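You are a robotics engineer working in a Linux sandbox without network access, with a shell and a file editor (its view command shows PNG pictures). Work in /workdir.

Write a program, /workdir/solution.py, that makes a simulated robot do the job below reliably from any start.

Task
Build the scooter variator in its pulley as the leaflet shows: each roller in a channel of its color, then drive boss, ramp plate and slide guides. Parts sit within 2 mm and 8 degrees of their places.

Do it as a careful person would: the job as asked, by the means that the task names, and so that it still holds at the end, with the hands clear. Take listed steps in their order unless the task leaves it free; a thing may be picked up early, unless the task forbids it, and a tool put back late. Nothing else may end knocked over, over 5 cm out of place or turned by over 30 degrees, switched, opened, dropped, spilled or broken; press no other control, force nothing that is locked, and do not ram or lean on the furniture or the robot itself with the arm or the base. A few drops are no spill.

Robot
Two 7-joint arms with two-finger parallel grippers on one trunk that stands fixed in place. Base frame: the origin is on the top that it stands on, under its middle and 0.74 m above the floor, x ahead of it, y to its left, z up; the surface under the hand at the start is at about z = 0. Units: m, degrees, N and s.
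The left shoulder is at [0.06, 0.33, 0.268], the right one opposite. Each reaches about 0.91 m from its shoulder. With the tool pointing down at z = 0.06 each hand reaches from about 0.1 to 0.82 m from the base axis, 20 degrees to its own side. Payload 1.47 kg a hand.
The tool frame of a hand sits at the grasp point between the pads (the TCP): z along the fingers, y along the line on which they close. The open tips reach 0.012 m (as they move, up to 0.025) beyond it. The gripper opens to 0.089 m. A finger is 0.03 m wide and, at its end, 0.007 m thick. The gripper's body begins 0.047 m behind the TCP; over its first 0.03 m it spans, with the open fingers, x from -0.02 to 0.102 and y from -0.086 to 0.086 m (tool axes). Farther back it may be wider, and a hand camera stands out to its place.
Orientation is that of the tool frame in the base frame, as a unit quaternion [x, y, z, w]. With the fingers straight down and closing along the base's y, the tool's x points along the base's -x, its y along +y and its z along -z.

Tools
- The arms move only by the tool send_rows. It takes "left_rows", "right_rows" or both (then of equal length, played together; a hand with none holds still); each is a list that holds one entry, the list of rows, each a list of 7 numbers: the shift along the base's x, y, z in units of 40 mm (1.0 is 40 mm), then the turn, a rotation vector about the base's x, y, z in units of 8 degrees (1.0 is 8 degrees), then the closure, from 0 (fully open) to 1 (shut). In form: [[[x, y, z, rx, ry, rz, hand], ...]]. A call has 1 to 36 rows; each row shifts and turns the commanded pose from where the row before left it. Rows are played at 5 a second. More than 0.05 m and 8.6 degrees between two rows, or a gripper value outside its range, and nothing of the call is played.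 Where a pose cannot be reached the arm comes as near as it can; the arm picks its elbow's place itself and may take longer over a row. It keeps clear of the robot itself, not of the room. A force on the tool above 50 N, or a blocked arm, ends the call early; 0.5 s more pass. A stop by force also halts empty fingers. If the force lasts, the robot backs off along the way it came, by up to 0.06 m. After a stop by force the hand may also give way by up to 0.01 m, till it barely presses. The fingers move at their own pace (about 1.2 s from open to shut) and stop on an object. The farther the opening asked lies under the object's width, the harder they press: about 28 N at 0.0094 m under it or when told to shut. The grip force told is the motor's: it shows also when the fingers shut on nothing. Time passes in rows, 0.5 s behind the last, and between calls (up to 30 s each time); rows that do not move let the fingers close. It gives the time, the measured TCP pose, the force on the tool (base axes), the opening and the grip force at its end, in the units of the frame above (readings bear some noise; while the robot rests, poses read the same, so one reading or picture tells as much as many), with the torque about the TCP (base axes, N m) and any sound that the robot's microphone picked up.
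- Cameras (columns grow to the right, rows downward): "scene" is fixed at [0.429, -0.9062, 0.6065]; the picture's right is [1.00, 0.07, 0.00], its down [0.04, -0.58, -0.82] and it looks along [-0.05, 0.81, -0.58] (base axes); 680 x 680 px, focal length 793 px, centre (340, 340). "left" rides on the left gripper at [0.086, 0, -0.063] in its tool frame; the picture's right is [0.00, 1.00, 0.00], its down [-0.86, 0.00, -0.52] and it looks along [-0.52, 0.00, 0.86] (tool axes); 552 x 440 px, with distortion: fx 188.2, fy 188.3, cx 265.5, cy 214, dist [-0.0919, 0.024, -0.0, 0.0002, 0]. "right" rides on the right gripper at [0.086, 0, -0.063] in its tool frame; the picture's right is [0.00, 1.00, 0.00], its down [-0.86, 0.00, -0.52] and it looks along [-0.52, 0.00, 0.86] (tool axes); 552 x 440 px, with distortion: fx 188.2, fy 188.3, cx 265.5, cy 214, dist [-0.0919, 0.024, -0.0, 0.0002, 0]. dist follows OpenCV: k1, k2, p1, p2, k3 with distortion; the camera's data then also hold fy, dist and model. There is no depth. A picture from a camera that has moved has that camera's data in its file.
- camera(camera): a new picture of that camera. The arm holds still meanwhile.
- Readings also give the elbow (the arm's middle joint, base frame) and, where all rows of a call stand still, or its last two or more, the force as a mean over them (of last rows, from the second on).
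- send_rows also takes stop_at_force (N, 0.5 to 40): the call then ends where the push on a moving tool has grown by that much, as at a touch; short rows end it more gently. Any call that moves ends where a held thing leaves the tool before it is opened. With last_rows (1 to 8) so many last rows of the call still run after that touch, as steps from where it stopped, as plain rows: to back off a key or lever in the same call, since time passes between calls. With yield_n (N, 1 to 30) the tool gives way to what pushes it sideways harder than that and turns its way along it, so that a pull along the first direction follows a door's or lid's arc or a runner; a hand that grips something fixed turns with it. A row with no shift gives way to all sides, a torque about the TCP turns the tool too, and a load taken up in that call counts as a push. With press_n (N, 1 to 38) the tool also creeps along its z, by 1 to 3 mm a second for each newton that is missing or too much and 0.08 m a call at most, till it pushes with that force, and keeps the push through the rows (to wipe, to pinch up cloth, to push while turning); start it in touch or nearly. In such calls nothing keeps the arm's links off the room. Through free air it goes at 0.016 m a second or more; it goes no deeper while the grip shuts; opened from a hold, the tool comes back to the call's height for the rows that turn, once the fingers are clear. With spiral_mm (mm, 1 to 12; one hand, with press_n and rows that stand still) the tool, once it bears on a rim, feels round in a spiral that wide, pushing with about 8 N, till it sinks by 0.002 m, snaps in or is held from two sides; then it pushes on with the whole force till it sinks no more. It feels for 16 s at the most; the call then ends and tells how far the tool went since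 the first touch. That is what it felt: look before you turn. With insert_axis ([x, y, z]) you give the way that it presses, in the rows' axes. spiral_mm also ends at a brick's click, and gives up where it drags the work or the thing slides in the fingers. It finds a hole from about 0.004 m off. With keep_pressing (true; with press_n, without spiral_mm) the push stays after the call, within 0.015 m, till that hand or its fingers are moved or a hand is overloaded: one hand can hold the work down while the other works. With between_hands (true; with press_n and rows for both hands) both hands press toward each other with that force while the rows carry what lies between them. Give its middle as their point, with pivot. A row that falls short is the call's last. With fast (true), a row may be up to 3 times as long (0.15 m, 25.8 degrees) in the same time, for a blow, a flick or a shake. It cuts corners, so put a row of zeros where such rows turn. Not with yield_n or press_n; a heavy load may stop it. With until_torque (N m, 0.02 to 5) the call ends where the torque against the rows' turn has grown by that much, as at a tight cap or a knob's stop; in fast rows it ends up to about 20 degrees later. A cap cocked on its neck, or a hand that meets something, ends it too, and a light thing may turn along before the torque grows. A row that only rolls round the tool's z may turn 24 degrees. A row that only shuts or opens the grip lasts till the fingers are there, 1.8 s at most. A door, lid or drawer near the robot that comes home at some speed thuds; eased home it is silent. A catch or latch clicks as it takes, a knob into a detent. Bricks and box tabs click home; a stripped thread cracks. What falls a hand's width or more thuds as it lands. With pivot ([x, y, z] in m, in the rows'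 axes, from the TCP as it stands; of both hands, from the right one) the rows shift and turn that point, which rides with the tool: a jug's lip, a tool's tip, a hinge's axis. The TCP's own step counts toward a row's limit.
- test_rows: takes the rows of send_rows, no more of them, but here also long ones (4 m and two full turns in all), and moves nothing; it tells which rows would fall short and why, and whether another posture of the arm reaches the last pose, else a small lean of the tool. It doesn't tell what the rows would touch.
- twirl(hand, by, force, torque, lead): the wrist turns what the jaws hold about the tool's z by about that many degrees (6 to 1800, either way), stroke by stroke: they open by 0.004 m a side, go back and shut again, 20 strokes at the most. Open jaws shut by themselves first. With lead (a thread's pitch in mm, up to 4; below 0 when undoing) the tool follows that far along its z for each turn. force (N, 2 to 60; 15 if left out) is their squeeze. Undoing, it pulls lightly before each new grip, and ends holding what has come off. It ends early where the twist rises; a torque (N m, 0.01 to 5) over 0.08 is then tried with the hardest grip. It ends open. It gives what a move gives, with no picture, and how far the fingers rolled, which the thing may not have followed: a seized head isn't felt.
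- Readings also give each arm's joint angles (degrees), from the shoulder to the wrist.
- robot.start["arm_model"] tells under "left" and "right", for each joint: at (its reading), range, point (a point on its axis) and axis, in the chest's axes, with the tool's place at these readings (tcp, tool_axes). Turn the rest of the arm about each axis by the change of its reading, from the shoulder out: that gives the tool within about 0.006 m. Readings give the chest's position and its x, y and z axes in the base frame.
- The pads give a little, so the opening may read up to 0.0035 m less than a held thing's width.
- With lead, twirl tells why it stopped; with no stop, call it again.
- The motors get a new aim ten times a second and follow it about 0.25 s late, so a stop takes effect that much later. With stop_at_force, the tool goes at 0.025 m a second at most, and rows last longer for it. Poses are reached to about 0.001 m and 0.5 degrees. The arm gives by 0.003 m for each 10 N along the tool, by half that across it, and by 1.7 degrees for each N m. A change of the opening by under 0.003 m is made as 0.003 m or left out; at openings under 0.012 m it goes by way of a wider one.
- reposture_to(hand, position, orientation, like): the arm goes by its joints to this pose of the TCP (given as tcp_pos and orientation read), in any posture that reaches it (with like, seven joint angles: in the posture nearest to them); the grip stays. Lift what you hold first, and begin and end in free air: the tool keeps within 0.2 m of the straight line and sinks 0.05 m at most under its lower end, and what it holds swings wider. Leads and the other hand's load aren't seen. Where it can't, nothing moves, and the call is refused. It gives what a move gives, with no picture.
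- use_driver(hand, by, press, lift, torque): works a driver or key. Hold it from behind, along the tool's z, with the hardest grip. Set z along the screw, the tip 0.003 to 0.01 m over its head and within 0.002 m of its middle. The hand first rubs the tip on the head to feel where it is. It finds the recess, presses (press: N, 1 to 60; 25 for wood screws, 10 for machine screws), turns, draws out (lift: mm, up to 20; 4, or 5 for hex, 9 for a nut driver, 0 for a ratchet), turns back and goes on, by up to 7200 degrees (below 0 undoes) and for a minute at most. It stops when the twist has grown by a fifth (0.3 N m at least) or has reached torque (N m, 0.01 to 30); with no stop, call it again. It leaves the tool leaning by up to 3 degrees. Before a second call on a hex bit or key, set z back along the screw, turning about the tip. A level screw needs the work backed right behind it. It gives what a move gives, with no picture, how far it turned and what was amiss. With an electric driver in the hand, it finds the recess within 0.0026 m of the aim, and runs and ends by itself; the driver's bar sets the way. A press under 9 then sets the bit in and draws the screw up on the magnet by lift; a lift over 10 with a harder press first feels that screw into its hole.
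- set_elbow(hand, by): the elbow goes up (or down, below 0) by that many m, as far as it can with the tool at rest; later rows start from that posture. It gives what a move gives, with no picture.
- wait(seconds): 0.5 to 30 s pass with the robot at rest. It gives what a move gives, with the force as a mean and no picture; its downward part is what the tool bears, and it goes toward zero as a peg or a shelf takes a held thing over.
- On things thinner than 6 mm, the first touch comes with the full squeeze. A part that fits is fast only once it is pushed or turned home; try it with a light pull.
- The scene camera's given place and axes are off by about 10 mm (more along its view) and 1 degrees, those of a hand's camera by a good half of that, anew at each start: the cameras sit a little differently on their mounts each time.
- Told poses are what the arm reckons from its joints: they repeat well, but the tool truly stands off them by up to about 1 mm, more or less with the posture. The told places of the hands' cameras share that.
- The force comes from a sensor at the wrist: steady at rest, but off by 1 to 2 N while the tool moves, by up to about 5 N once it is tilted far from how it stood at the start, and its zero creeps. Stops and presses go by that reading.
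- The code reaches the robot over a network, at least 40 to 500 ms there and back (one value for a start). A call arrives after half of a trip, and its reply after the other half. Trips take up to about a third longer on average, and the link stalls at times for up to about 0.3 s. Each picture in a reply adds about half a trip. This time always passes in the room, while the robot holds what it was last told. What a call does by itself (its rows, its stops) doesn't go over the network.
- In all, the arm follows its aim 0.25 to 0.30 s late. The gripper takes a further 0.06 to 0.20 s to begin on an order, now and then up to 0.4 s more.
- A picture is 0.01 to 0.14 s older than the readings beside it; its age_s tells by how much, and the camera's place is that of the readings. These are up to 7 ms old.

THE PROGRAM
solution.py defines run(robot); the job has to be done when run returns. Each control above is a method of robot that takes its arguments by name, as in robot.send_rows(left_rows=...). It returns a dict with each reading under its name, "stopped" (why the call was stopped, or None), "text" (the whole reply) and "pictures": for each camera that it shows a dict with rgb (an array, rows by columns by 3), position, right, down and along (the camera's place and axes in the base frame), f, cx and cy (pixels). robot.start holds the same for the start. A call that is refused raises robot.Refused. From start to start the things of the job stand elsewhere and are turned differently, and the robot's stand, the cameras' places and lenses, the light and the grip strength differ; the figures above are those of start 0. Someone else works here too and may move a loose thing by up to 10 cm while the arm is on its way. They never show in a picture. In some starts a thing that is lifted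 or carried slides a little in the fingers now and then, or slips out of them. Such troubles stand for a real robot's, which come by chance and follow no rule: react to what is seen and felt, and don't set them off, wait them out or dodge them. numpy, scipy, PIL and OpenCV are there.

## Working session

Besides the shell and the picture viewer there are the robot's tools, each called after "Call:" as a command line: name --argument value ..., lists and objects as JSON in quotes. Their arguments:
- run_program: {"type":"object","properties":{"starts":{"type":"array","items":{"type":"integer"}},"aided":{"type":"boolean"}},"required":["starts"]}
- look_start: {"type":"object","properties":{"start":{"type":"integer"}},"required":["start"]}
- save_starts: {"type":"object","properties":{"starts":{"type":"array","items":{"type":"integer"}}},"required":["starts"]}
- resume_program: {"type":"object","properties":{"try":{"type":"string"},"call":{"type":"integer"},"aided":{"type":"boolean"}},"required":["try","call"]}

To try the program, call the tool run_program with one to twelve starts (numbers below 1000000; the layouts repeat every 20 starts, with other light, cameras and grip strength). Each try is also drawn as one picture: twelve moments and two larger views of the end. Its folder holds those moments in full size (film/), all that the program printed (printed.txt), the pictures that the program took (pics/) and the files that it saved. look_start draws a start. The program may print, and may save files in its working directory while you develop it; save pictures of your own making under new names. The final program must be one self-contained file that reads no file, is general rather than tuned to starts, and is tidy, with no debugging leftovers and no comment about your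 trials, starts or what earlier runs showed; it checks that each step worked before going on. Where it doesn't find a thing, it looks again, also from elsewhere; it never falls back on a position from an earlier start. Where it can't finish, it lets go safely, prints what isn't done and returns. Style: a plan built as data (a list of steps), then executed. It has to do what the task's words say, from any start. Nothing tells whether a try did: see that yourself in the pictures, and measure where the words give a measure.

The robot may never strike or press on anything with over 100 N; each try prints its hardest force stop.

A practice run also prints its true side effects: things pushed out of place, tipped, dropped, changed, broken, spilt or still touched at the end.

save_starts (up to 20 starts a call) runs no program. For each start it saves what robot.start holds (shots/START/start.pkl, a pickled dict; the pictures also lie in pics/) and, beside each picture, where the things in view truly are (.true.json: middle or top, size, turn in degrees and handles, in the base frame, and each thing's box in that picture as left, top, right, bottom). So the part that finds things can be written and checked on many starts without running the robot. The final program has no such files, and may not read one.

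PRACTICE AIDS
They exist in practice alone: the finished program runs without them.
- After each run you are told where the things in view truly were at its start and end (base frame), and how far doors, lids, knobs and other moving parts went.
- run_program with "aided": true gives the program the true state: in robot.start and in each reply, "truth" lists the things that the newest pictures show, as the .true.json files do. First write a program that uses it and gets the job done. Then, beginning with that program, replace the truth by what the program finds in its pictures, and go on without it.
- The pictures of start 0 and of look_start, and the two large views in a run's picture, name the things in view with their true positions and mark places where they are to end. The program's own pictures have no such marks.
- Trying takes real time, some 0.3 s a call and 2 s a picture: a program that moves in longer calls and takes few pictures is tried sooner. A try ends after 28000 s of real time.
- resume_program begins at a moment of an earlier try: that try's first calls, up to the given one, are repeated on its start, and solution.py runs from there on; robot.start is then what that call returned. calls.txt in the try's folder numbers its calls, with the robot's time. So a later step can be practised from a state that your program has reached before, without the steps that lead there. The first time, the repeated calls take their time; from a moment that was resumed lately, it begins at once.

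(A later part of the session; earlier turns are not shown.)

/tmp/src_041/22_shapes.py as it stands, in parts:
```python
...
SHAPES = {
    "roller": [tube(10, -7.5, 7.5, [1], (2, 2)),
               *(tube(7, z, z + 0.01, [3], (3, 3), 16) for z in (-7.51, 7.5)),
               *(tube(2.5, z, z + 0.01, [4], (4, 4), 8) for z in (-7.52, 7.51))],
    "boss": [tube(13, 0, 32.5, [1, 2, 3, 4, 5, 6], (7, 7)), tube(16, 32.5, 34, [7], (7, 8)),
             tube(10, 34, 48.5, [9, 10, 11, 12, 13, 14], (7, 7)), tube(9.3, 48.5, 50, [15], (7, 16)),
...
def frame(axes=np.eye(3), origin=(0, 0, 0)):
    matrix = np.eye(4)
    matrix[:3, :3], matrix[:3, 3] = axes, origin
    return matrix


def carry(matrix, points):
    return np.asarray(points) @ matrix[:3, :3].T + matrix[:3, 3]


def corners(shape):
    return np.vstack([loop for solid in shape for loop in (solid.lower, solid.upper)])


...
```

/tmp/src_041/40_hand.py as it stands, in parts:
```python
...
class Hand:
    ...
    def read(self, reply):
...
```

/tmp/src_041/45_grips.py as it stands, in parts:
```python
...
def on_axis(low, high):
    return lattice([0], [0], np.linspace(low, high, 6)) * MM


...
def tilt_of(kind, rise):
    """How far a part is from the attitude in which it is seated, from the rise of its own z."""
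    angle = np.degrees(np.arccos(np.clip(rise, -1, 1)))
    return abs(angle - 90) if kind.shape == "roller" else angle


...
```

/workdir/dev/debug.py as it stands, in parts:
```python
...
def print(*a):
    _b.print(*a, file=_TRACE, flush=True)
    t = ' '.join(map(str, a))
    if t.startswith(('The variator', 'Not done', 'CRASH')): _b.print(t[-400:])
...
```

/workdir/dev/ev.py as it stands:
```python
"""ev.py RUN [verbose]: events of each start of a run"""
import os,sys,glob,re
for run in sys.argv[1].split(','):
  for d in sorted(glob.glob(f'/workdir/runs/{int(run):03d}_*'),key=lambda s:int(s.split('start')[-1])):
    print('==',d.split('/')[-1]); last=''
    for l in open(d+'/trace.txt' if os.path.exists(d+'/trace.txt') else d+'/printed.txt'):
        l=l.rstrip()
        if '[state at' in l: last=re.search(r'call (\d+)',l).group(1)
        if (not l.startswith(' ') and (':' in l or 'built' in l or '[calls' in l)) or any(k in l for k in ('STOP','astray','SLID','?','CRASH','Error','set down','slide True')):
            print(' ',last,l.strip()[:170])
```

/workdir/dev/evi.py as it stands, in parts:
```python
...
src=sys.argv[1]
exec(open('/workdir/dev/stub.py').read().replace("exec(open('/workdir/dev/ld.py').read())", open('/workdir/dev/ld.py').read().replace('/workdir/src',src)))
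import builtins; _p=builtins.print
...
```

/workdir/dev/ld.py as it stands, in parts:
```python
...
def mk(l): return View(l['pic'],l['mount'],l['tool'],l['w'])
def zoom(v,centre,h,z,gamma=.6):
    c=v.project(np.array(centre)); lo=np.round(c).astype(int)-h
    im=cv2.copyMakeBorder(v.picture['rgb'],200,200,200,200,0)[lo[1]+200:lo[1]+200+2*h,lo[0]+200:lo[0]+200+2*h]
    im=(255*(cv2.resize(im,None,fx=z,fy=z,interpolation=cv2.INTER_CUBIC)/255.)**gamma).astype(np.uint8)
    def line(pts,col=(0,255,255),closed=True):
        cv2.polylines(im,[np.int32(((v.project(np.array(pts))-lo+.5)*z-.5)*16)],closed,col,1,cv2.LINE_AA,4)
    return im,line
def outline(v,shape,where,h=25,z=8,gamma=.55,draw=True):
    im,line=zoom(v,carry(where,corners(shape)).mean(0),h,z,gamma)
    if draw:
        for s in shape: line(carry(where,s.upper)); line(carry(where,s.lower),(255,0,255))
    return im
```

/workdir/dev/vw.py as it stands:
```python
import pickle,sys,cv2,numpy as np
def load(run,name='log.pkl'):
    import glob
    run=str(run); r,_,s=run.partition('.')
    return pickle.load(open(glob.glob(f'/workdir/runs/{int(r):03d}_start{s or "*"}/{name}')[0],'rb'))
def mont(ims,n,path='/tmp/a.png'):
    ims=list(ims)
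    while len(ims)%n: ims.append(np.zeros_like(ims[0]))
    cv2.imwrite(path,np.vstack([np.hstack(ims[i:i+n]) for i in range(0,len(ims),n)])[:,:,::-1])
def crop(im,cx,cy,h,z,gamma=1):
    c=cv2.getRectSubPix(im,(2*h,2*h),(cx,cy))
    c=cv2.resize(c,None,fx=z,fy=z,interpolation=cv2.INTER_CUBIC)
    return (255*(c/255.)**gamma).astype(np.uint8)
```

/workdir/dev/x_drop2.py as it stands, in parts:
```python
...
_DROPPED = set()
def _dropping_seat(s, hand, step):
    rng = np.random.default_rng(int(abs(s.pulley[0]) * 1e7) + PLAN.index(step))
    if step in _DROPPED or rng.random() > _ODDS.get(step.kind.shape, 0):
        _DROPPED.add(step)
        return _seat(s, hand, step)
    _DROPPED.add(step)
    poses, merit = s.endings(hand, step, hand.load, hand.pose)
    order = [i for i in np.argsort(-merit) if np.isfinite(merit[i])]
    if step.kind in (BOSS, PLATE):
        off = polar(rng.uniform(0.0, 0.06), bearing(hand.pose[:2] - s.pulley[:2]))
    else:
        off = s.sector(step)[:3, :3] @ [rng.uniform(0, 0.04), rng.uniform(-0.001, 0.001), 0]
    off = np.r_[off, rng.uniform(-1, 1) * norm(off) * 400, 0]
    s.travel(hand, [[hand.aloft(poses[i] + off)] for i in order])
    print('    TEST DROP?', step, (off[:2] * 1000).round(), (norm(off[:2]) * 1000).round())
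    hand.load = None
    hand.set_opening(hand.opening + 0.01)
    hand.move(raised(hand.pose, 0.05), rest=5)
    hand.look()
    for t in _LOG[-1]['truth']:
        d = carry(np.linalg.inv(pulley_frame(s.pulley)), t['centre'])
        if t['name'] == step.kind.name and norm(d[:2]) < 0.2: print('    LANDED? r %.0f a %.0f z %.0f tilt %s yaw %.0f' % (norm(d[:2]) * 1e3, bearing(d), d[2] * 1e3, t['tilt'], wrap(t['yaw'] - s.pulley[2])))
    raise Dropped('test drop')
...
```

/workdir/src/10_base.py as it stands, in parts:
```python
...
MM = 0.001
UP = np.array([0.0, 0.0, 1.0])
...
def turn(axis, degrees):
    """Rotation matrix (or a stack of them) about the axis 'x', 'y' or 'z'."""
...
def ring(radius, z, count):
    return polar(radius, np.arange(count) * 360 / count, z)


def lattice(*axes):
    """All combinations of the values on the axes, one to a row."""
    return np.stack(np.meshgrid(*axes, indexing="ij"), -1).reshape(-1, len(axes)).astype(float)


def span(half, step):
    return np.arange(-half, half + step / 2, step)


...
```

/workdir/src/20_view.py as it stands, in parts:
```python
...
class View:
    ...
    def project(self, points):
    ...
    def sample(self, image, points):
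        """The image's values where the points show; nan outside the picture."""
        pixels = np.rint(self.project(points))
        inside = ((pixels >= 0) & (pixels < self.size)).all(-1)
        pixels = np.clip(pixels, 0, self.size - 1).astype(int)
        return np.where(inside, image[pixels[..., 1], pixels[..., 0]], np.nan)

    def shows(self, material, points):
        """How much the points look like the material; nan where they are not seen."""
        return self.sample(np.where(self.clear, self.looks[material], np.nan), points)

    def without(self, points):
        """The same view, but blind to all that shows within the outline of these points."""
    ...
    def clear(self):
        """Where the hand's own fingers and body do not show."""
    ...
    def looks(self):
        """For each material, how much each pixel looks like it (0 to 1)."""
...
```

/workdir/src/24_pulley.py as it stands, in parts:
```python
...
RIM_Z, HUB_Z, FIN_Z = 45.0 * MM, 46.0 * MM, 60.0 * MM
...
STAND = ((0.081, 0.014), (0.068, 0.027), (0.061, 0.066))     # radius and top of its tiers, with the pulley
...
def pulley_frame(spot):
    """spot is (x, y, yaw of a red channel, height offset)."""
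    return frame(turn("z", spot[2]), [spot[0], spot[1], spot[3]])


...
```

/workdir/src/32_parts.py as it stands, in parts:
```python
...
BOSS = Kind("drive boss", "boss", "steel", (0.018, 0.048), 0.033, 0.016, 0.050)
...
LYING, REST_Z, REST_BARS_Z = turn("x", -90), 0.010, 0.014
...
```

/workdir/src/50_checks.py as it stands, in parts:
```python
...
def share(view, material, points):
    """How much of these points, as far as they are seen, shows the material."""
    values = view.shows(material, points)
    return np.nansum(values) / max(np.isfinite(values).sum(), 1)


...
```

Call:
run_program --starts '[29,32,21,22,23,27,28,33]' --aided true

```text
start 29: the program ran to its end; ended at 945 s after 652 calls; force stops 0; side effects: none; picture: runs/042_start29/film.png
truly, at the start (base frame, m): red roller middle [0.429, 0.445, 0.02], turned -126.0 degrees; yellow roller middle [0.398, 0.403, 0.02], turned -126.0 degrees; red roller middle [0.368, 0.361, 0.02], turned -126.0 degrees; yellow roller middle [0.472, 0.413, 0.02], turned -126.0 degrees; red roller middle [0.442, 0.371, 0.02], turned -126.0 degrees; yellow roller middle [0.411, 0.329, 0.02], turned -126.0 degrees; drive boss middle [0.56, 0.19, 0.025], turned -136.0 degrees; ramp plate middle [0.202, 0.057, 0.01], turned 17.0 degrees; slide guide middle [0.474, 0.138, 0.008], turned 32.0 degrees; slide guide middle [0.065, 0.119, 0.008], turned 97.0 degrees; slide guide middle [0.321, -0.002, 0.008], turned -58.0 degrees; roller rest middle [0.42, 0.386, 0.007], turned -126.0 degrees; leaflet middle [0.636, 0.021, 0.133], turned -146.0 degrees; variator pulley middle [0.357, 0.209, 0.035], turned -135.0 degrees
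truly, at the end (base frame, m): red roller middle [0.385, 0.201, 0.036], turned 166.0 degrees; yellow roller middle [0.329, 0.215, 0.036], turned 165.0 degrees; red roller middle [0.349, 0.236, 0.036], turned 106.0 degrees; yellow roller middle [0.365, 0.181, 0.036], turned 106.0 degrees; red roller middle [0.337, 0.188, 0.036], turned -134.0 degrees; yellow roller middle [0.377, 0.229, 0.036], turned -131.0 degrees; drive boss middle [0.375, 0.206, 0.071], turned -141.0 degrees; ramp plate middle [0.202, 0.057, 0.01], turned 17.0 degrees; slide guide middle [0.474, 0.138, 0.008], turned 32.0 degrees; slide guide middle [0.065, 0.119, 0.008], turned 97.0 degrees; slide guide middle [0.321, -0.002, 0.008], turned -58.0 degrees; leaflet middle [0.636, 0.021, 0.133], turned -146.0 degrees; variator pulley middle [0.357, 0.209, 0.035], turned -134.0 degrees
Not done: red roller at 240 degrees, yellow roller at 300 degrees, drive boss, ramp plate, slide guide at 30 degrees, slide guide at 150 degrees, slide guide at 270 degrees

start 32: the program ran to its end; ended at 1079 s after 643 calls; force stops 0; side effects: none; picture: runs/042_start32/film.png
truly, at the start (base frame, m): red roller middle [0.326, 0.402, 0.02], turned -104.0 degrees; yellow roller middle [0.314, 0.351, 0.02], turned -104.0 degrees; red roller middle [0.302, 0.301, 0.02], turned -104.0 degrees; yellow roller middle [0.379, 0.389, 0.02], turned -104.0 degrees; red roller middle [0.367, 0.339, 0.02], turned -104.0 degrees; yellow roller middle [0.354, 0.288, 0.02], turned -104.0 degrees; drive boss middle [0.133, 0.14, 0.025], turned -92.0 degrees; ramp plate middle [0.334, -0.219, 0.01], turned 81.0 degrees; slide guide middle [0.22, -0.129, 0.008], turned 152.0 degrees; slide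 guide middle [0.393, 0.006, 0.008], turned 150.0 degrees; slide guide middle [0.352, -0.12, 0.008], turned 85.0 degrees; leaflet middle [0.592, 0.076, 0.133], turned -83.0 degrees; variator pulley middle [0.255, 0.1, 0.035], turned -90.0 degrees; roller rest middle [0.34, 0.344, 0.007], turned -104.0 degrees
truly, at the end (base frame, m): red roller middle [0.255, 0.071, 0.036], turned 90.0 degrees; yellow roller middle [0.23, 0.086, 0.036], turned -151.0 degrees; red roller middle [0.28, 0.114, 0.036], turned -151.0 degrees; yellow roller middle [0.255, 0.129, 0.036], turned -91.0 degrees; red roller middle [0.23, 0.115, 0.036], turned 149.0 degrees; yellow roller middle [0.28, 0.085, 0.036], turned 150.0 degrees; drive boss middle [0.267, 0.094, 0.059], turned -110.0 degrees; ramp plate middle [0.334, -0.219, 0.01], turned 81.0 degrees; slide guide middle [0.22, -0.129, 0.008], turned 152.0 degrees; slide guide middle [0.393, 0.006, 0.008], turned 150.0 degrees; slide guide middle [0.352, -0.12, 0.008], turned 85.0 degrees; variator pulley middle [0.255, 0.1, 0.035], turned -91.0 degrees; leaflet middle [0.592, 0.076, 0.133], turned -83.0 degrees
Not done: yellow roller at 300 degrees, drive boss, ramp plate, slide guide at 30 degrees, slide guide at 150 degrees, slide guide at 270 degrees

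start 21: the program ran to its end; ended at 1150 s after 760 calls; force stops 0; side effects: none; picture: runs/042_start21/film.png
truly, at the start (base frame, m): red roller middle [0.284, 0.388, 0.02], turned -81.0 degrees; yellow roller middle [0.293, 0.336, 0.02], turned -81.0 degrees; red roller middle [0.301, 0.285, 0.02], turned -81.0 degrees; yellow roller middle [0.337, 0.396, 0.02], turned -81.0 degrees; red roller middle [0.346, 0.345, 0.02], turned -81.0 degrees; yellow roller middle [0.354, 0.294, 0.02], turned -81.0 degrees; drive boss middle [0.194, 0.342, 0.025], turned 83.0 degrees; ramp plate middle [0.201, -0.089, 0.01], turned -13.0 degrees; slide guide middle [0.332, -0.052, 0.008], turned -63.0 degrees; slide guide middle [0.109, 0.11, 0.008], turned -12.0 degrees; slide guide middle [0.311, -0.246, 0.008], turned 101.0 degrees; leaflet middle [0.578, 0.161, 0.133], turned -101.0 degrees; variator pulley middle [0.255, 0.15, 0.035], turned -90.0 degrees; roller rest middle [0.319, 0.34, 0.007], turned -81.0 degrees
truly, at the end (base frame, m): red roller middle [0.255, 0.121, 0.036], turned -91.0 degrees; yellow roller middle [0.28, 0.134, 0.036], turned 148.0 degrees; red roller middle [0.281, 0.163, 0.036], turned -152.0 degrees; yellow roller middle [0.256, 0.179, 0.036], turned -92.0 degrees; red roller middle [0.231, 0.165, 0.036], turned 149.0 degrees; yellow roller middle [0.23, 0.136, 0.036], turned -152.0 degrees; drive boss middle [0.256, 0.171, 0.071], turned -43.0 degrees; ramp plate middle [0.201, -0.089, 0.01], turned -13.0 degrees; slide guide middle [0.332, -0.052, 0.008], turned -63.0 degrees; slide guide middle [0.109, 0.11, 0.008], turned -12.0 degrees; slide guide middle [0.311, -0.246, 0.008], turned 101.0 degrees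; variator pulley middle [0.255, 0.15, 0.035], turned -92.0 degrees; leaflet middle [0.578, 0.161, 0.133], turned -101.0 degrees
Not done: red roller at 120 degrees, yellow roller at 60 degrees, drive boss, ramp plate, slide guide at 30 degrees, slide guide at 150 degrees, slide guide at 270 degrees

start 22: the program ran to its end; ended at 1353 s after 821 calls; force stops 0; side effects: none; picture: runs/042_start22/film.png
truly, at the start (base frame, m): red roller middle [0.21, 0.414, 0.02], turned -79.0 degrees; yellow roller middle [0.22, 0.363, 0.02], turned -79.0 degrees; red roller middle [0.23, 0.312, 0.02], turned -79.0 degrees; yellow roller middle [0.263, 0.424, 0.02], turned -79.0 degrees; red roller middle [0.273, 0.373, 0.02], turned -79.0 degrees; yellow roller middle [0.283, 0.322, 0.02], turned -79.0 degrees; drive boss middle [0.23, -0.156, 0.025], turned 84.0 degrees; ramp plate middle [0.312, -0.039, 0.01], turned 153.0 degrees; slide guide middle [0.179, 0.133, 0.008], turned 66.0 degrees; slide guide middle [0.199, 0.043, 0.008], turned -18.0 degrees; slide guide middle [0.278, -0.251, 0.008], turned 161.0 degrees; variator pulley middle [0.305, 0.15, 0.035], turned -90.0 degrees; leaflet middle [0.596, 0.228, 0.133], turned -75.0 degrees
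truly, at the end (base frame, m): red roller middle [0.279, 0.164, 0.036], turned 150.0 degrees; yellow roller middle [0.279, 0.136, 0.036], turned -150.0 degrees; red roller middle [0.305, 0.121, 0.036], turned -89.0 degrees; yellow roller middle [0.329, 0.135, 0.036], turned 150.0 degrees; red roller middle [0.33, 0.164, 0.036], turned -150.0 degrees; yellow roller middle [0.305, 0.179, 0.036], turned -90.0 degrees; drive boss middle [0.288, 0.122, 0.055], turned 96.0 degrees; ramp plate middle [0.312, -0.039, 0.01], turned 153.0 degrees; slide guide middle [0.179, 0.133, 0.008], turned 66.0 degrees; slide guide middle [0.199, 0.043, 0.008], turned -18.0 degrees; slide guide middle [0.278, -0.251, 0.008], turned 161.0 degrees; variator pulley middle [0.305, 0.15, 0.035], turned -90.0 degrees; leaflet middle [0.596, 0.228, 0.133], turned -75.0 degrees
Not done: red roller at 240 degrees, yellow roller at 180 degrees, ramp plate, slide guide at 30 degrees, slide guide at 150 degrees, slide guide at 270 degrees

start 23: the program ran to its end; ended at 914 s after 608 calls; force stops 0; side effects: none; picture: runs/042_start23/film.png
truly, at the start (base frame, m): red roller middle [0.301, 0.407, 0.02], turned -124.0 degrees; yellow roller middle [0.271, 0.364, 0.02], turned -124.0 degrees; red roller middle [0.242, 0.321, 0.02], turned -124.0 degrees; yellow roller middle [0.345, 0.376, 0.02], turned -124.0 degrees; red roller middle [0.316, 0.333, 0.02], turned -124.0 degrees; yellow roller middle [0.287, 0.29, 0.02], turned -124.0 degrees; drive boss middle [0.136, 0.172, 0.025], turned -111.0 degrees; ramp plate middle [0.293, -0.032, 0.01], turned 76.0 degrees; slide guide middle [0.198, -0.203, 0.008], turned 44.0 degrees; slide guide middle [0.273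, -0.13, 0.008], turned -86.0 degrees; slide guide middle [0.149, 0.089, 0.008], turned 92.0 degrees; leaflet middle [0.561, 0.18, 0.133], turned -108.0 degrees; roller rest middle [0.293, 0.348, 0.007], turned -124.0 degrees; variator pulley middle [0.255, 0.15, 0.035], turned -90.0 degrees
truly, at the end (base frame, m): drive boss middle [0.255, 0.15, 0.041], turned 180.0 degrees; ramp plate middle [0.255, 0.15, 0.055], turned 31.0 degrees; slide guide middle [0.278, 0.111, 0.056], turned -58.0 degrees; slide guide middle [0.209, 0.149, 0.056], turned -178.0 degrees; slide guide middle [0.276, 0.19, 0.056], turned 61.0 degrees; variator pulley middle [0.255, 0.15, 0.035], turned -88.0 degrees; roller rest middle [0.294, 0.348, 0.007], turned -124.0 degrees; leaflet middle [0.561, 0.18, 0.133], turned -108.0 degrees
The variator is built.

start 27: the program ran to its end; ended at 1203 s after 742 calls; force stops 0; side effects: none; picture: runs/042_start27/film.png
truly, at the start (base frame, m): red roller middle [0.46, 0.454, 0.02], turned -103.0 degrees; yellow roller middle [0.448, 0.403, 0.02], turned -103.0 degrees; red roller middle [0.436, 0.353, 0.02], turned -103.0 degrees; yellow roller middle [0.512, 0.441, 0.02], turned -103.0 degrees; red roller middle [0.5, 0.391, 0.02], turned -103.0 degrees; yellow roller middle [0.488, 0.34, 0.02], turned -103.0 degrees; drive boss middle [0.115, -0.122, 0.025], turned -38.0 degrees; ramp plate middle [0.29, 0.049, 0.01], turned 109.0 degrees; slide guide middle [0.169, -0.053, 0.008], turned 8.0 degrees; slide guide middle [0.165, 0.142, 0.008], turned 131.0 degrees; slide guide middle [0.164, 0.19, 0.008], turned -104.0 degrees; leaflet middle [0.491, -0.054, 0.133], turned -133.0 degrees; variator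 pulley middle [0.357, 0.209, 0.035], turned -135.0 degrees; roller rest middle [0.474, 0.396, 0.007], turned -103.0 degrees
truly, at the end (base frame, m): red roller middle [0.385, 0.199, 0.036], turned 162.0 degrees; yellow roller middle [0.379, 0.228, 0.036], turned -139.0 degrees; red roller middle [0.351, 0.237, 0.036], turned -78.0 degrees; yellow roller middle [0.33, 0.217, 0.036], turned 162.0 degrees; red roller middle [0.336, 0.189, 0.036], turned -138.0 degrees; yellow roller middle [0.364, 0.18, 0.036], turned -78.0 degrees; drive boss middle [0.349, 0.196, 0.071], turned 27.0 degrees; ramp plate middle [0.29, 0.049, 0.01], turned 109.0 degrees; slide guide middle [0.169, -0.053, 0.008], turned 8.0 degrees; slide guide middle [0.165, 0.142, 0.008], turned 131.0 degrees; slide guide middle [0.164, 0.19, 0.008], turned -104.0 degrees; leaflet middle [0.491, -0.054, 0.133], turned -133.0 degrees; variator pulley middle [0.357, 0.208, 0.035], turned -138.0 degrees
Not done: red roller at 120 degrees, yellow roller at 60 degrees, drive boss, ramp plate, slide guide at 30 degrees, slide guide at 150 degrees, slide guide at 270 degrees

start 28: the program ran to its end; ended at 1242 s after 751 calls; force stops 0; side effects: none; picture: runs/042_start28/film.png
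truly, at the start (base frame, m): red roller middle [0.432, 0.569, 0.02], turned -114.0 degrees; yellow roller middle [0.411, 0.521, 0.02], turned -114.0 degrees; red roller middle [0.39, 0.474, 0.02], turned -114.0 degrees; yellow roller middle [0.481, 0.547, 0.02], turned -114.0 degrees; red roller middle [0.461, 0.5, 0.02], turned -114.0 degrees; yellow roller middle [0.44, 0.452, 0.02], turned -114.0 degrees; drive boss middle [0.121, -0.037, 0.025], turned 113.0 degrees; ramp plate middle [0.212, 0.133, 0.01], turned -27.0 degrees; slide guide middle [0.11, 0.064, 0.008], turned 84.0 degrees; slide guide middle [0.171, 0.388, 0.008], turned 73.0 degrees; slide guide middle [0.392, 0.13, 0.008], turned -49.0 degrees; leaflet middle [0.509, 0.013, 0.133], turned -135.0 degrees; roller rest middle [0.436, 0.51, 0.007], turned -114.0 degrees; variator pulley middle [0.357, 0.279, 0.035], turned -135.0 degrees
truly, at the end (base frame, m): red roller middle [0.384, 0.27, 0.036], turned 163.0 degrees; yellow roller middle [0.378, 0.299, 0.036], turned -137.0 degrees; red roller middle [0.336, 0.259, 0.036], turned -137.0 degrees; yellow roller middle [0.363, 0.251, 0.036], turned 103.0 degrees; red roller middle [0.35, 0.307, 0.036], turned -77.0 degrees; yellow roller middle [0.329, 0.287, 0.036], turned 163.0 degrees; drive boss middle [0.343, 0.262, 0.071], turned 174.0 degrees; ramp plate middle [0.212, 0.133, 0.01], turned -27.0 degrees; slide guide middle [0.11, 0.064, 0.008], turned 84.0 degrees; slide guide middle [0.171, 0.388, 0.008], turned 73.0 degrees; slide guide middle [0.392, 0.13, 0.008], turned -49.0 degrees; leaflet middle [0.509, 0.013, 0.133], turned -135.0 degrees; variator pulley middle [0.357, 0.279, 0.035], turned -137.0 degrees
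Not done: red roller at 120 degrees, drive boss, ramp plate, slide guide at 30 degrees, slide guide at 150 degrees, slide guide at 270 degrees

start 33: the program ran to its end; ended at 1059 s after 650 calls; force stops 0; side effects: none; picture: runs/042_start33/film.png
truly, at the start (base frame, m): red roller middle [0.072, -0.144, 0.02], turned -53.0 degrees; yellow roller middle [0.104, -0.185, 0.02], turned -53.0 degrees; red roller middle [0.135, -0.227, 0.02], turned -53.0 degrees; yellow roller middle [0.115, -0.111, 0.02], turned -53.0 degrees; red roller middle [0.147, -0.152, 0.02], turned -53.0 degrees; yellow roller middle [0.178, -0.194, 0.02], turned -53.0 degrees; drive boss middle [0.526, -0.246, 0.025], turned -26.0 degrees; ramp plate middle [0.522, -0.407, 0.01], turned -7.0 degrees; slide guide middle [0.489, -0.522, 0.008], turned -81.0 degrees; slide guide middle [0.274, -0.449, 0.008], turned 172.0 degrees; slide guide middle [0.328, -0.574, 0.008], turned -160.0 degrees; leaflet middle [0.614, -0.107, 0.133], turned -50.0 degrees; variator pulley middle [0.357, -0.279, 0.035], turned -45.0 degrees
truly, at the end (base frame, m): red roller middle [0.329, -0.285, 0.036], turned 11.0 degrees; yellow roller middle [0.386, -0.274, 0.036], turned 9.0 degrees; red roller middle [0.377, -0.301, 0.036], turned -49.0 degrees; yellow roller middle [0.339, -0.258, 0.036], turned -49.0 degrees; red roller middle [0.367, -0.252, 0.036], turned -109.0 degrees; yellow roller middle [0.348, -0.307, 0.036], turned -111.0 degrees; drive boss middle [0.345, -0.279, 0.059], turned -37.0 degrees; ramp plate middle [0.522, -0.407, 0.01], turned -7.0 degrees; slide guide middle [0.489, -0.522, 0.008], turned -81.0 degrees; slide guide middle [0.274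, -0.449, 0.008], turned 172.0 degrees; slide guide middle [0.328, -0.574, 0.008], turned -160.0 degrees; roller rest middle [0.125, -0.169, 0.007], turned -53.0 degrees
Not done: red roller at 120 degrees, drive boss, ramp plate, slide guide at 30 degrees, slide guide at 150 degrees, slide guide at 270 degrees
```

```bash
cd /workdir; python3 dev/ev.py 42 | grep -v "roller?\|no .* is in reach" | cut -c1-150 | head -90; cat > /tmp/t.py <<'E'
exec(open('/workdir/dev/ld.py').read())
ims=[]
for s in (29,32,21,22,27,28,33):
    L=load(f'42.{s}'); i0=[i for i,l in enumerate(L) if l['tag']=='_dropping_seat'][0]
    for i in (i0+2,i0+3):
        l=L[i]; v=mk(l); p=np.r_[l['pulley'][:2],0.05]
        t=[t for t in l['truth'] if t['name']=='drive boss']
        im,line=zoom(v,p,110,1.45,0.8)
        ims.append(cv2.resize(im,(320,320))); cv2.putText(ims[-1],f'{s} {i} {l["tag"]} {t and t[0]["tilt"]}',(3,15),0,.5,(255,0,255))
mont(ims,4)
E
python3 /tmp/t.py
```

```text
== 042_start21
  231 drive boss: the drive boss has moved
  261 set down [  0.278   0.466   0.053 150.    -24.   ] [0.9 0.2 0.2]
  289 TEST DROP? drive boss [ 1. 21.] 21.0
  289 LANDED? r 22 a 58 z 71 tilt 1 yaw -71
  289 drive boss: test drop
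  289 boss? 0.041237112 0.36597937
  674 Giving up: the red roller at 120 degrees has failed 6 times
  674 Not done: red roller at 120 degrees, yellow roller at 60 degrees, drive boss, ramp plate, slide guide at 30 degrees, slide guide at 150 degrees,
  674 [calls 760]
== 042_start22
  209 [call 242 STOP] stopped in row 8 (left hand): the held thing left the tool; the commanded pose is now the measured one
  209 yellow roller at 180 degrees: the yellow roller slipped out of the fingers
  252 set down [  0.348   0.34    0.027 120.     54.   ] [-0.1 -0.2  0.3]
  278 set down [  0.379   0.311   0.027 120.     54.   ] [-0.3  0.2  0.1]
  370 TEST DROP? drive boss [-12. -50.] 52.0
  370 LANDED? r 33 a -150 z 56 tilt 53 yaw 66
  370 drive boss: test drop
  370 boss? 0.12385321 0.6697247
  736 Giving up: the red roller at 240 degrees has failed 6 times
  736 Not done: red roller at 240 degrees, yellow roller at 180 degrees, ramp plate, slide guide at 30 degrees, slide guide at 150 degrees, slide guid
  736 [calls 821]
== 042_start23
  235 set down [  0.175  -0.018   0.054  60.    -24.   ] [ 0.   0.1 -0.1]
  263 TEST DROP? drive boss [-12. -25.] 28.0
  263 LANDED? r 168 a -168 z 15 tilt 84 yaw -38
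  263 drive boss: test drop
  296 set down [ 0.21  -0.083  0.04  90.    54.   ] [0.9 0.1 1.2]
  359 TEST DROP? ramp plate [  9. -42.] 43.0
  359 LANDED? r 92 a -121 z 35 tilt 28 yaw 2
  359 ramp plate: test drop
  359 astray ramp plate [-37.7 -47.8  56. ]
  359 astray ramp plate [-31.5 -62.5  56. ]
  396 set down [ 0.216 -0.067  0.038 30.    42.   ] [-0.4 -0.4 -2.1]
  396 boss? 0.114754096 0.86885244
  549 The variator is built.
  549 [calls 608]
== 042_start27
  127 [call 146 STOP] stopped in row 21 (left hand): the held thing left the tool; the commanded pose is now the measured one
  127 yellow roller at 60 degrees: the yellow roller slipped out of the fingers
  155 yellow roller at 60 degrees: the yellow roller has moved
  274 TEST DROP? drive boss [ -9. -12.] 15.0
  274 LANDED? r 15 a 131 z 71 tilt 0 yaw -75
  274 drive boss: test drop
  658 Giving up: the red roller at 120 degrees has failed 6 times
  658 Not done: red roller at 120 degrees, yellow roller at 60 degrees, drive boss, ramp plate, slide guide at 30 degrees, slide guide at 150 degrees,
  658 [calls 742]
== 042_start28
  4 [call 47 STOP] stopped in row 7 (left hand): the held thing left the tool; the commanded pose is now the measured one
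  4 red roller at 0 degrees: the red roller slipped out of the fingers
  119 [call 140 STOP] stopped in row 12 (left hand): the held thing left the tool; the commanded pose is now the measured one
  119 red roller at 240 degrees: the red roller slipped out of the fingers
  210 [call 230 STOP] stopped in row 13 (left hand): the held thing left the tool; the commanded pose is now the measured one
  210 yellow roller at 180 degrees: the yellow roller slipped out of the fingers
  300 TEST DROP? drive boss [-15. -20.] 25.0
  300 LANDED? r 22 a 129 z 71 tilt 1 yaw 71
  300 drive boss: test drop
  300 boss? 0.029850746 0.3619403
  676 Giving up: the red roller at 120 degrees has failed 6 times
  676 Not done: red roller at 120 degrees, drive boss, ramp plate, slide guide at 30 degrees, slide guide at 150 degrees, slide guide at 270 degrees
  676 [calls 751]
== 042_start29
  214 TEST DROP? drive boss [19. -2.] 19.0
  214 LANDED? r 18 a -113 z 72 tilt 1 yaw 113
  214 drive boss: test drop
  572 Giving up: the red roller at 240 degrees has failed 6 times
  572 Not done: red roller at 240 degrees, yellow roller at 300 degrees, drive boss, ramp plate, slide guide at 30 degrees, slide guide at 150 degrees
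  572 [calls 652]
== 042_start32
  232 TEST DROP? drive boss [-2.  1.] 2.0
  232 LANDED? r 13 a -55 z 59 tilt 64 yaw -139
  232 drive boss: test drop
  296 yellow roller at 300 degrees: the yellow roller is not where it was seen
  552 Giving up: the yellow roller at 300 degrees has failed 6 times
  552 Not done: yellow roller at 300 degrees, drive boss, ramp plate, slide guide at 30 degrees, slide guide at 150 degrees, slide guide at 270 degree
  552 [calls 643]
== 042_start33
  252 TEST DROP? drive boss [3. 1.] 3.0
  252 LANDED? r 13 a 103 z 59 tilt 67 yaw -108
  252 drive boss: test drop
  581 Giving up: the red roller at 120 degrees has failed 6 times
  581 Not done: red roller at 120 degrees, drive boss, ramp plate, slide guide at 30 degrees, slide guide at 150 degrees, slide guide at 270 degrees
  581 [calls 650]
```

View /tmp/a.png

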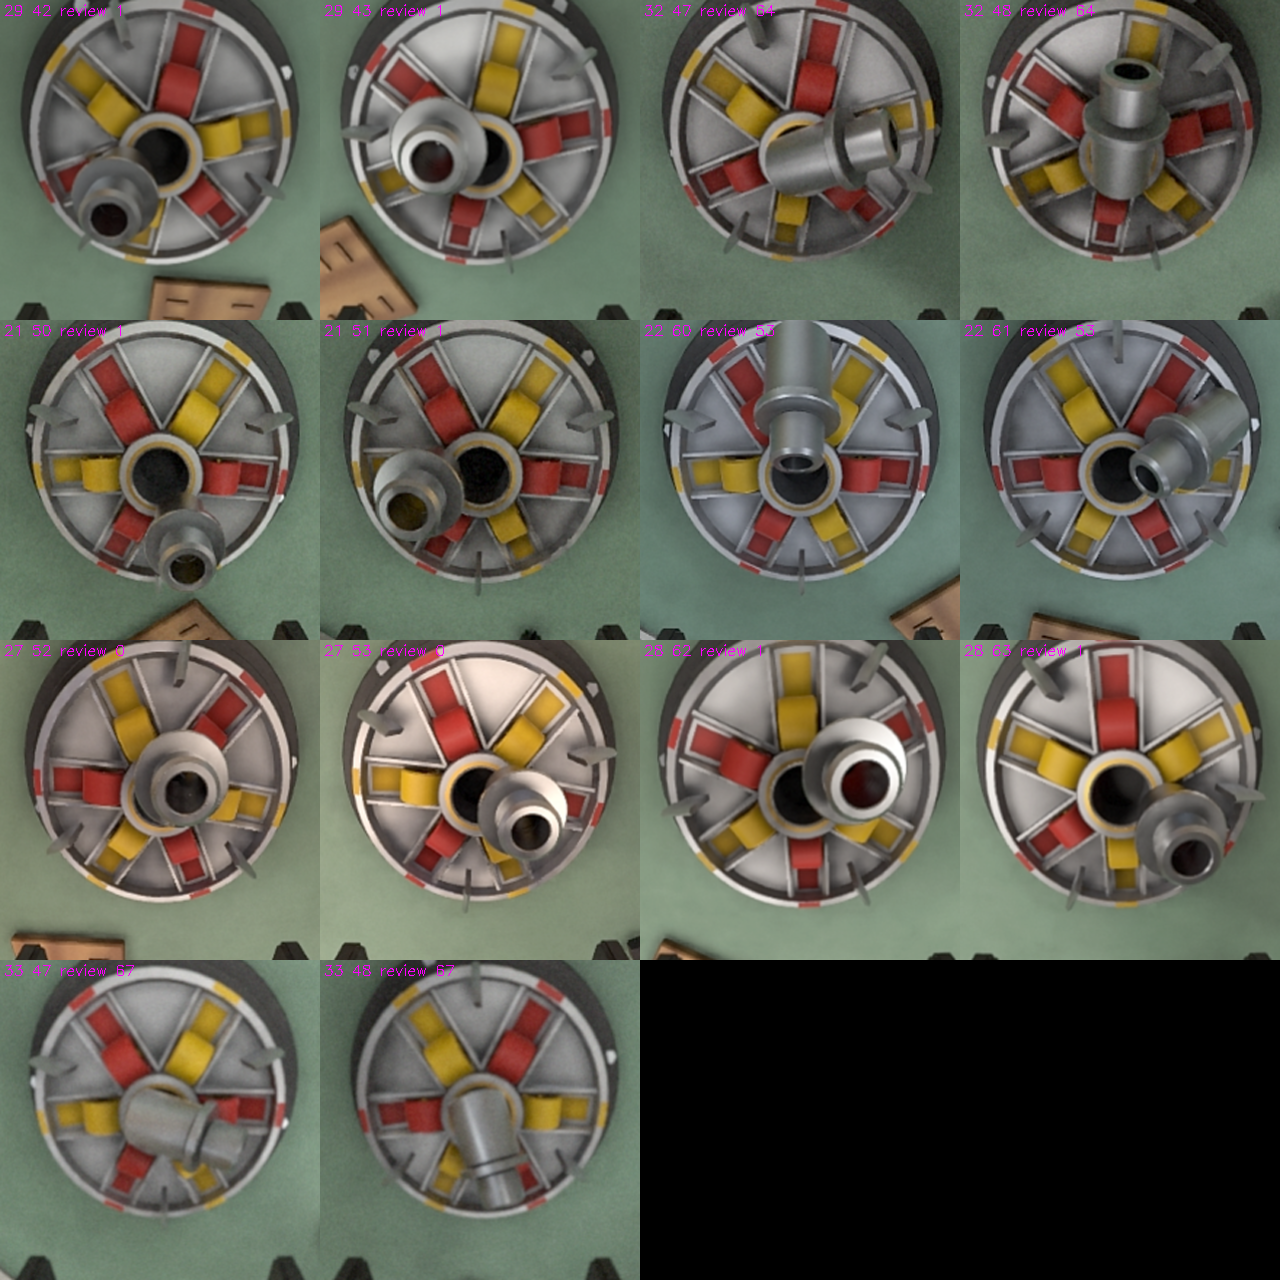

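```bash
cd /workdir; cat > /tmp/carve.py <<'E'
def boss_astray(views, spot):
    """The frame of a boss on the pulley that would hide the least of the colours seen, and their share."""
    hull = np.vstack([ring(radius * MM, z * MM, 8) for radius, z in ((12, 2), (12, 14), (12, 26), (15, 33), (9, 41), (8.5, 49))]
                     + [on_axis(2, 48)]) - 0.025 * UP
    images = [np.where(view.clear, sum(view.looks[name] for name in ("red", "gold")) + WM*view.looks["mat"], 0.2) for view in views]
    def shown(poses):
        axes = turn("z", poses[:, 3]) @ turn("x", poses[:, 4])
        points = poses[:, None, :3] + hull @ np.swapaxes(axes, -1, -2)
        return np.mean([np.nan_to_num(view.sample(image, points), nan=0.2).mean(1) for view, image in zip(views, images)], 0)
    xs, ys = (centre + span(0.036, 0.006) for centre in spot[:2])
    poses = np.vstack([lattice(xs, ys, [0.071], [0], [0]), lattice(xs, ys, [0.058], range(0, 360, 30), [55, 70, 90])])
    best = poses[shown(poses).argmin()]
    for step in (0.003, 0.0015):
        near = best + lattice(span(2*step, step), span(2*step, step), [0], *[span(4000*step, 2000*step) * (best[4] > 0)] * 2)
        s=shown(near)
        best = near[s.argmin()]
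    return frame(turn("z", best[3]) @ turn("x", best[4]), best[:3]) @ frame(origin=-0.025 * UP), s.min()
E
cat > /tmp/t.py <<'E'
exec(open('/workdir/dev/ld.py').read()); exec(open('/tmp/carve.py').read())
ims=[]
for s in (29,32,21,22,27,28,33,23):
    L=load(f'42.{s}'); i0=[i for i,l in enumerate(L) if l['tag']=='_dropping_seat'][0]
    idx=[i for i in range(i0,len(L)) if L[i]['tag'] in ('calibrate',)][:5]; idx=[i0+2]+([i0+3] if L[i0+3]['tag']=='review' else [])+idx
    if s==23: idx=[i for i,l in enumerate(L) if l['tag']=='review' and l['done']==6][:3]
    views=[]
    for i in idx:
        l=dict(L[i]); l['mount']=[m for m in L if m['side']==l['side']][-1]['mount']; views.append(mk(l))
    t=[t for t in L[i0+2]['truth'] if t['name']=='drive boss'][0]
    for WM in (0.3,1):
        t0=time.time(); where,share_=boss_astray(views,L[i0+2]['pulley']); mid=carry(where,[0,0,.025])
        print(s,len(idx),WM,'tilt',t['tilt'],tilt_of(BOSS,where[2,2]).round(),'err',((mid-t['centre'])*1000).round(1),round(share_,3),round(time.time()-t0,1))
    for v in (views[0],views[-1]): ims.append(cv2.resize(outline(v,BOSS.solids,where,80,3),(320,320)))
mont(ims,4)
E
python3 /tmp/t.py
```

```text
29 7 0.3 tilt 1 43.0 err [ -7.7   3.6 -13. ] 0.001 0.3
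29 7 1 tilt 1 43.0 err [ -7.7   3.6 -13. ] 0.002 0.2
32 2 0.3 tilt 64 93.0 err [ 3.2  2.9 -1. ] 0.009 0.1
32 2 1 tilt 64 105.0 err [25.7 -3.1 -1. ] 0.028 0.0
21 7 0.3 tilt 1 46.0 err [  3.2 -10.4 -13. ] 0.022 0.3
21 7 1 tilt 1 49.0 err [  1.7 -13.4 -13. ] 0.019 0.2
22 2 0.3 tilt 53 84.0 err [ 7.8 10.4  3. ] 0.008 0.1
22 2 1 tilt 53 58.0 err [10.8 17.9  3. ] 0.007 0.1
27 7 0.3 tilt 0 0.0 err [3.2 1.8 0. ] 0.011 0.3
27 7 1 tilt 0 0.0 err [3.2 1.8 0. ] 0.018 0.2
28 7 0.3 tilt 1 0.0 err [ 1.4 -0.5  0. ] 0.013 0.3
28 7 1 tilt 1 64.0 err [  4.4   8.5 -13. ] 0.014 0.2
33 2 0.3 tilt 67 43.0 err [ 8.6 -2.8 -1. ] 0.0 0.1
33 2 1 tilt 67 43.0 err [ 8.6 -2.8 -1. ] 0.001 0.1
23 2 0.3 tilt 84 37.0 err [ 89.7 150.1  43. ] 0.091 0.1
23 2 1 tilt 84 84.0 err [113.7 109.6  43. ] 0.122 0.1
```

View /tmp/a.png

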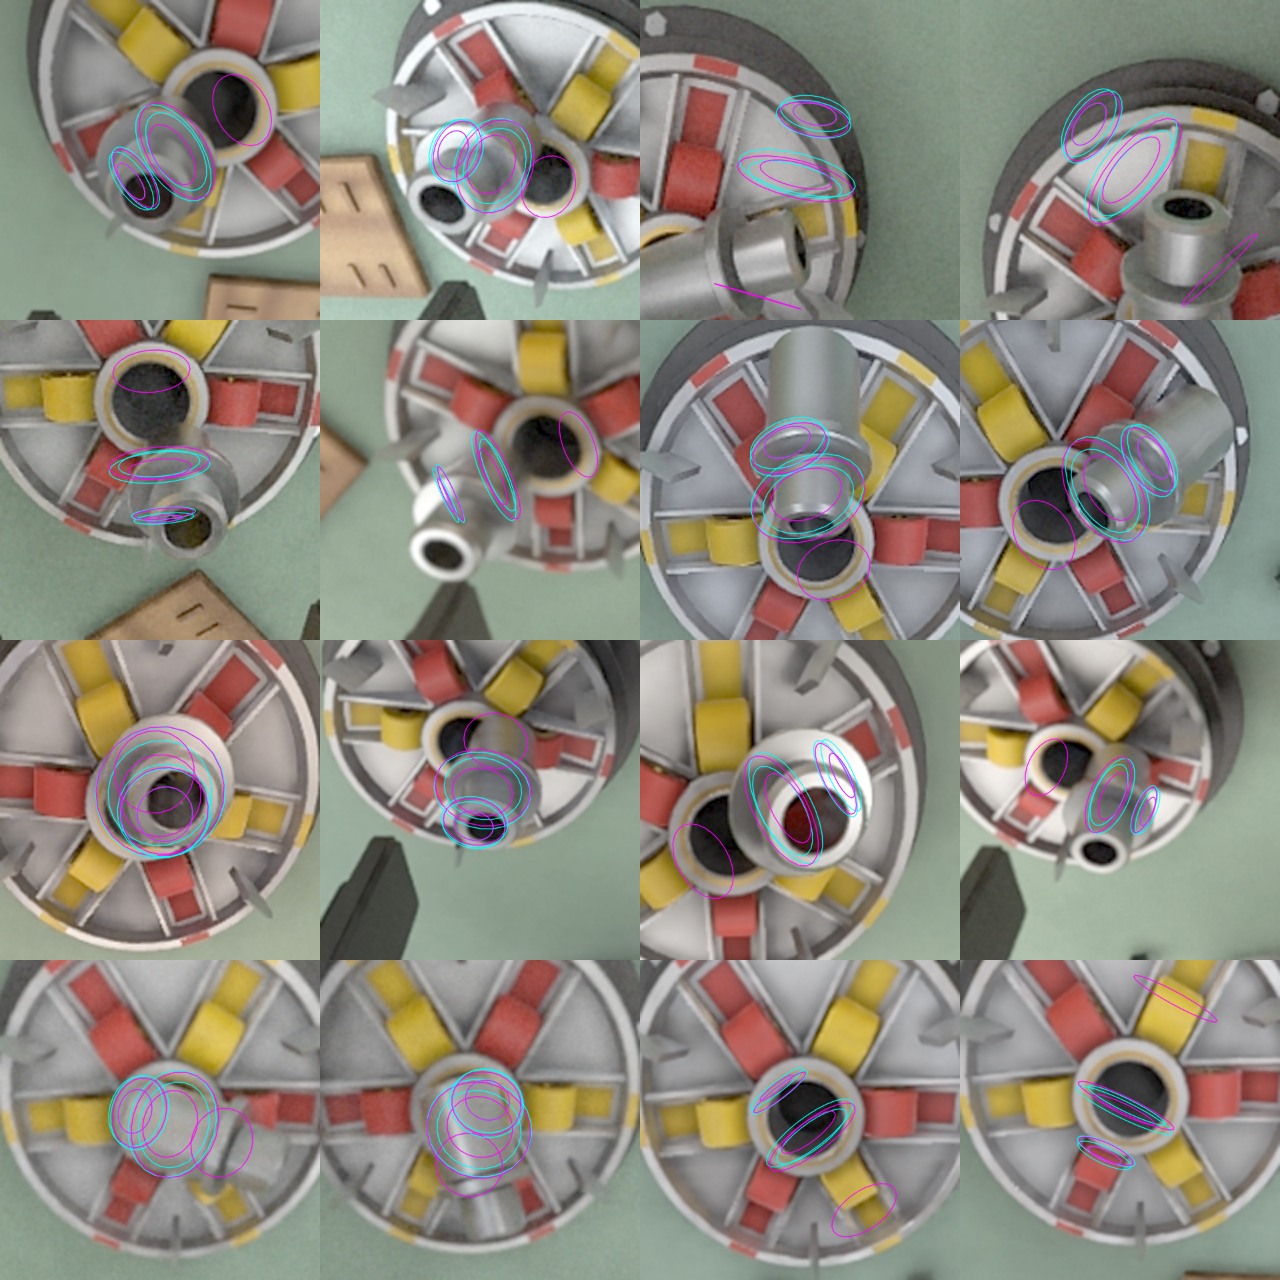

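```bash
cd /workdir; cat > /tmp/carve.py <<'E'
def hidden_colours(view, spot):
    """An image that is 1 where a colour of the pulley or the mat is hidden, and -2 where one shows."""
    roller = corners(SHAPES["roller"][:1]) @ LYING.T * 0.9 + [0.03, 0, 0.036]
    patches = [roller[roller[:, 2] > 0.038], lattice([0.0575, 0.0595], [-0.0055, 0.0055], [RIM_Z]), lattice([0.044, 0.051], [-0.004, 0.004], [0.032])]
    outline = np.vstack([ring(radius + MM, top, 36) for radius, top in [*STAND[:2], (0.061,0.046), (STAND[0][0], 0.0)]])
    due = view.without(outline + [*spot[:2], 0]).clear.astype(np.uint8)
    for patch, axes in itertools.product(patches, turn("z", range(0, 360, 60))):
        cv2.fillConvexPoly(due, cv2.convexHull(np.int32(view.project(carry(pulley_frame(spot), patch @ axes.T)))), 1)
    shown = np.clip(view.looks["red"] + view.looks["gold"] + view.looks["ground"], 0, 1)
    return np.float32(view.clear * (due * (1 - shown) - LAM * shown))

def boss_astray(views, spot):
    hull = np.vstack([ring(radius * MM, (z - 25) * MM, 12) for radius, z in ((12.5, 0), (14.5, 33), (9.5, 50))])
    images = [cv2.resize(hidden_colours(view, spot), None, fx=0.5, fy=0.5, interpolation=cv2.INTER_AREA) for view in views]
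    def shown(poses):
        axes = turn("z", poses[:, 3]) @ turn("x", poses[:, 4])
        points = poses[:, None, :3] + hull @ np.swapaxes(axes, -1, -2)
        return sum(np.array([image[cv2.fillConvexPoly(np.zeros(image.shape, np.uint8), cv2.convexHull(pixels), 1) > 0].sum()
                    for pixels in np.int32(view.project(points) / 2)]) for view, image in zip(views, images))
    xs, ys = (centre + span(0.036, 0.008) for centre in spot[:2])
    poses = np.vstack([lattice(xs, ys, [0.071], [0], [0]), lattice(xs, ys, [0.058], range(0, 360, 30), [60, 85])])
    best = poses[shown(poses).argmax()]
    for step in (0.004, 0.002, 0.002, 0.001):
        near = best + lattice(span(step, step), span(step, step), span(step/2,step/2), *[span(3000*step, 3000*step)] * 2)
        s=shown(near)
        best = near[s.argmax()]
    return frame(turn("z", best[3]) @ turn("x", best[4]), best[:3]) @ frame(origin=-0.025 * UP), s.max()/len(views)
E
sed -i 's/for WM in (0.3,1)/for LAM in (2,1)/; s/len(idx),WM/len(idx),LAM/' /tmp/t.py; sed -i 's/    for v in (views\[0\],views\[-1\]): ims.append(.*/    for v in (views[0],views[-1]): ims.append(cv2.resize(outline(v,BOSS.solids,where,80,3),(320,320)))\n    if s in (29,32): ims2+=[np.dstack([np.uint8((hidden_colours(v,L[i0+2]["pulley"])+1)*127)]*3) for v in (views[0],views[-1])]/; s/^ims=\[\]/ims=[];ims2=[]/' /tmp/t.py; echo "mont(ims2,2,'/tmp/b.png')" >> /tmp/t.py; python3 /tmp/t.py
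```

```text
29 7 2 tilt 1 3.0 err [-0.2 -0.9 -1.5] 127.703 1.0
29 7 1 tilt 1 6.0 err [-0.2 -1.9  0. ] 149.91 0.9
32 2 2 tilt 64 33.0 err [  8.2 -14.1  -4.5] 19.172 0.3
32 2 1 tilt 64 33.0 err [  8.2 -11.1  -2.5] 98.465 0.2
21 7 2 tilt 1 0.0 err [ 0.7 -0.4 -3. ] 79.491 1.0
21 7 1 tilt 1 0.0 err [ 0.7 -0.4 -3. ] 127.395 0.9
22 2 2 tilt 53 6.0 err [ 6.8  8.4 11.5] 54.75 0.3
22 2 1 tilt 53 6.0 err [ 4.8  6.4 11.5] 120.693 0.3
27 7 2 tilt 0 6.0 err [ 0.2  0.3 -2. ] 99.413 0.9
27 7 1 tilt 0 6.0 err [ 0.2  0.3 -1.5] 120.13 0.9
28 7 2 tilt 1 6.0 err [-0.6  1.5 -2.5] 90.482 1.0
28 7 1 tilt 1 6.0 err [-0.6  1.5 -2.5] 124.1 0.9
33 2 2 tilt 67 39.0 err [-5.9  0.7 -3.5] 64.505 0.3
33 2 1 tilt 67 39.0 err [-5.9  0.7 -3.5] 91.386 0.2
23 2 2 tilt 84 33.0 err [ 95.2 144.6  38.5] -171.437 0.3
23 2 1 tilt 84 45.0 err [ 85.2 129.6  38.5] -151.776 0.3
```

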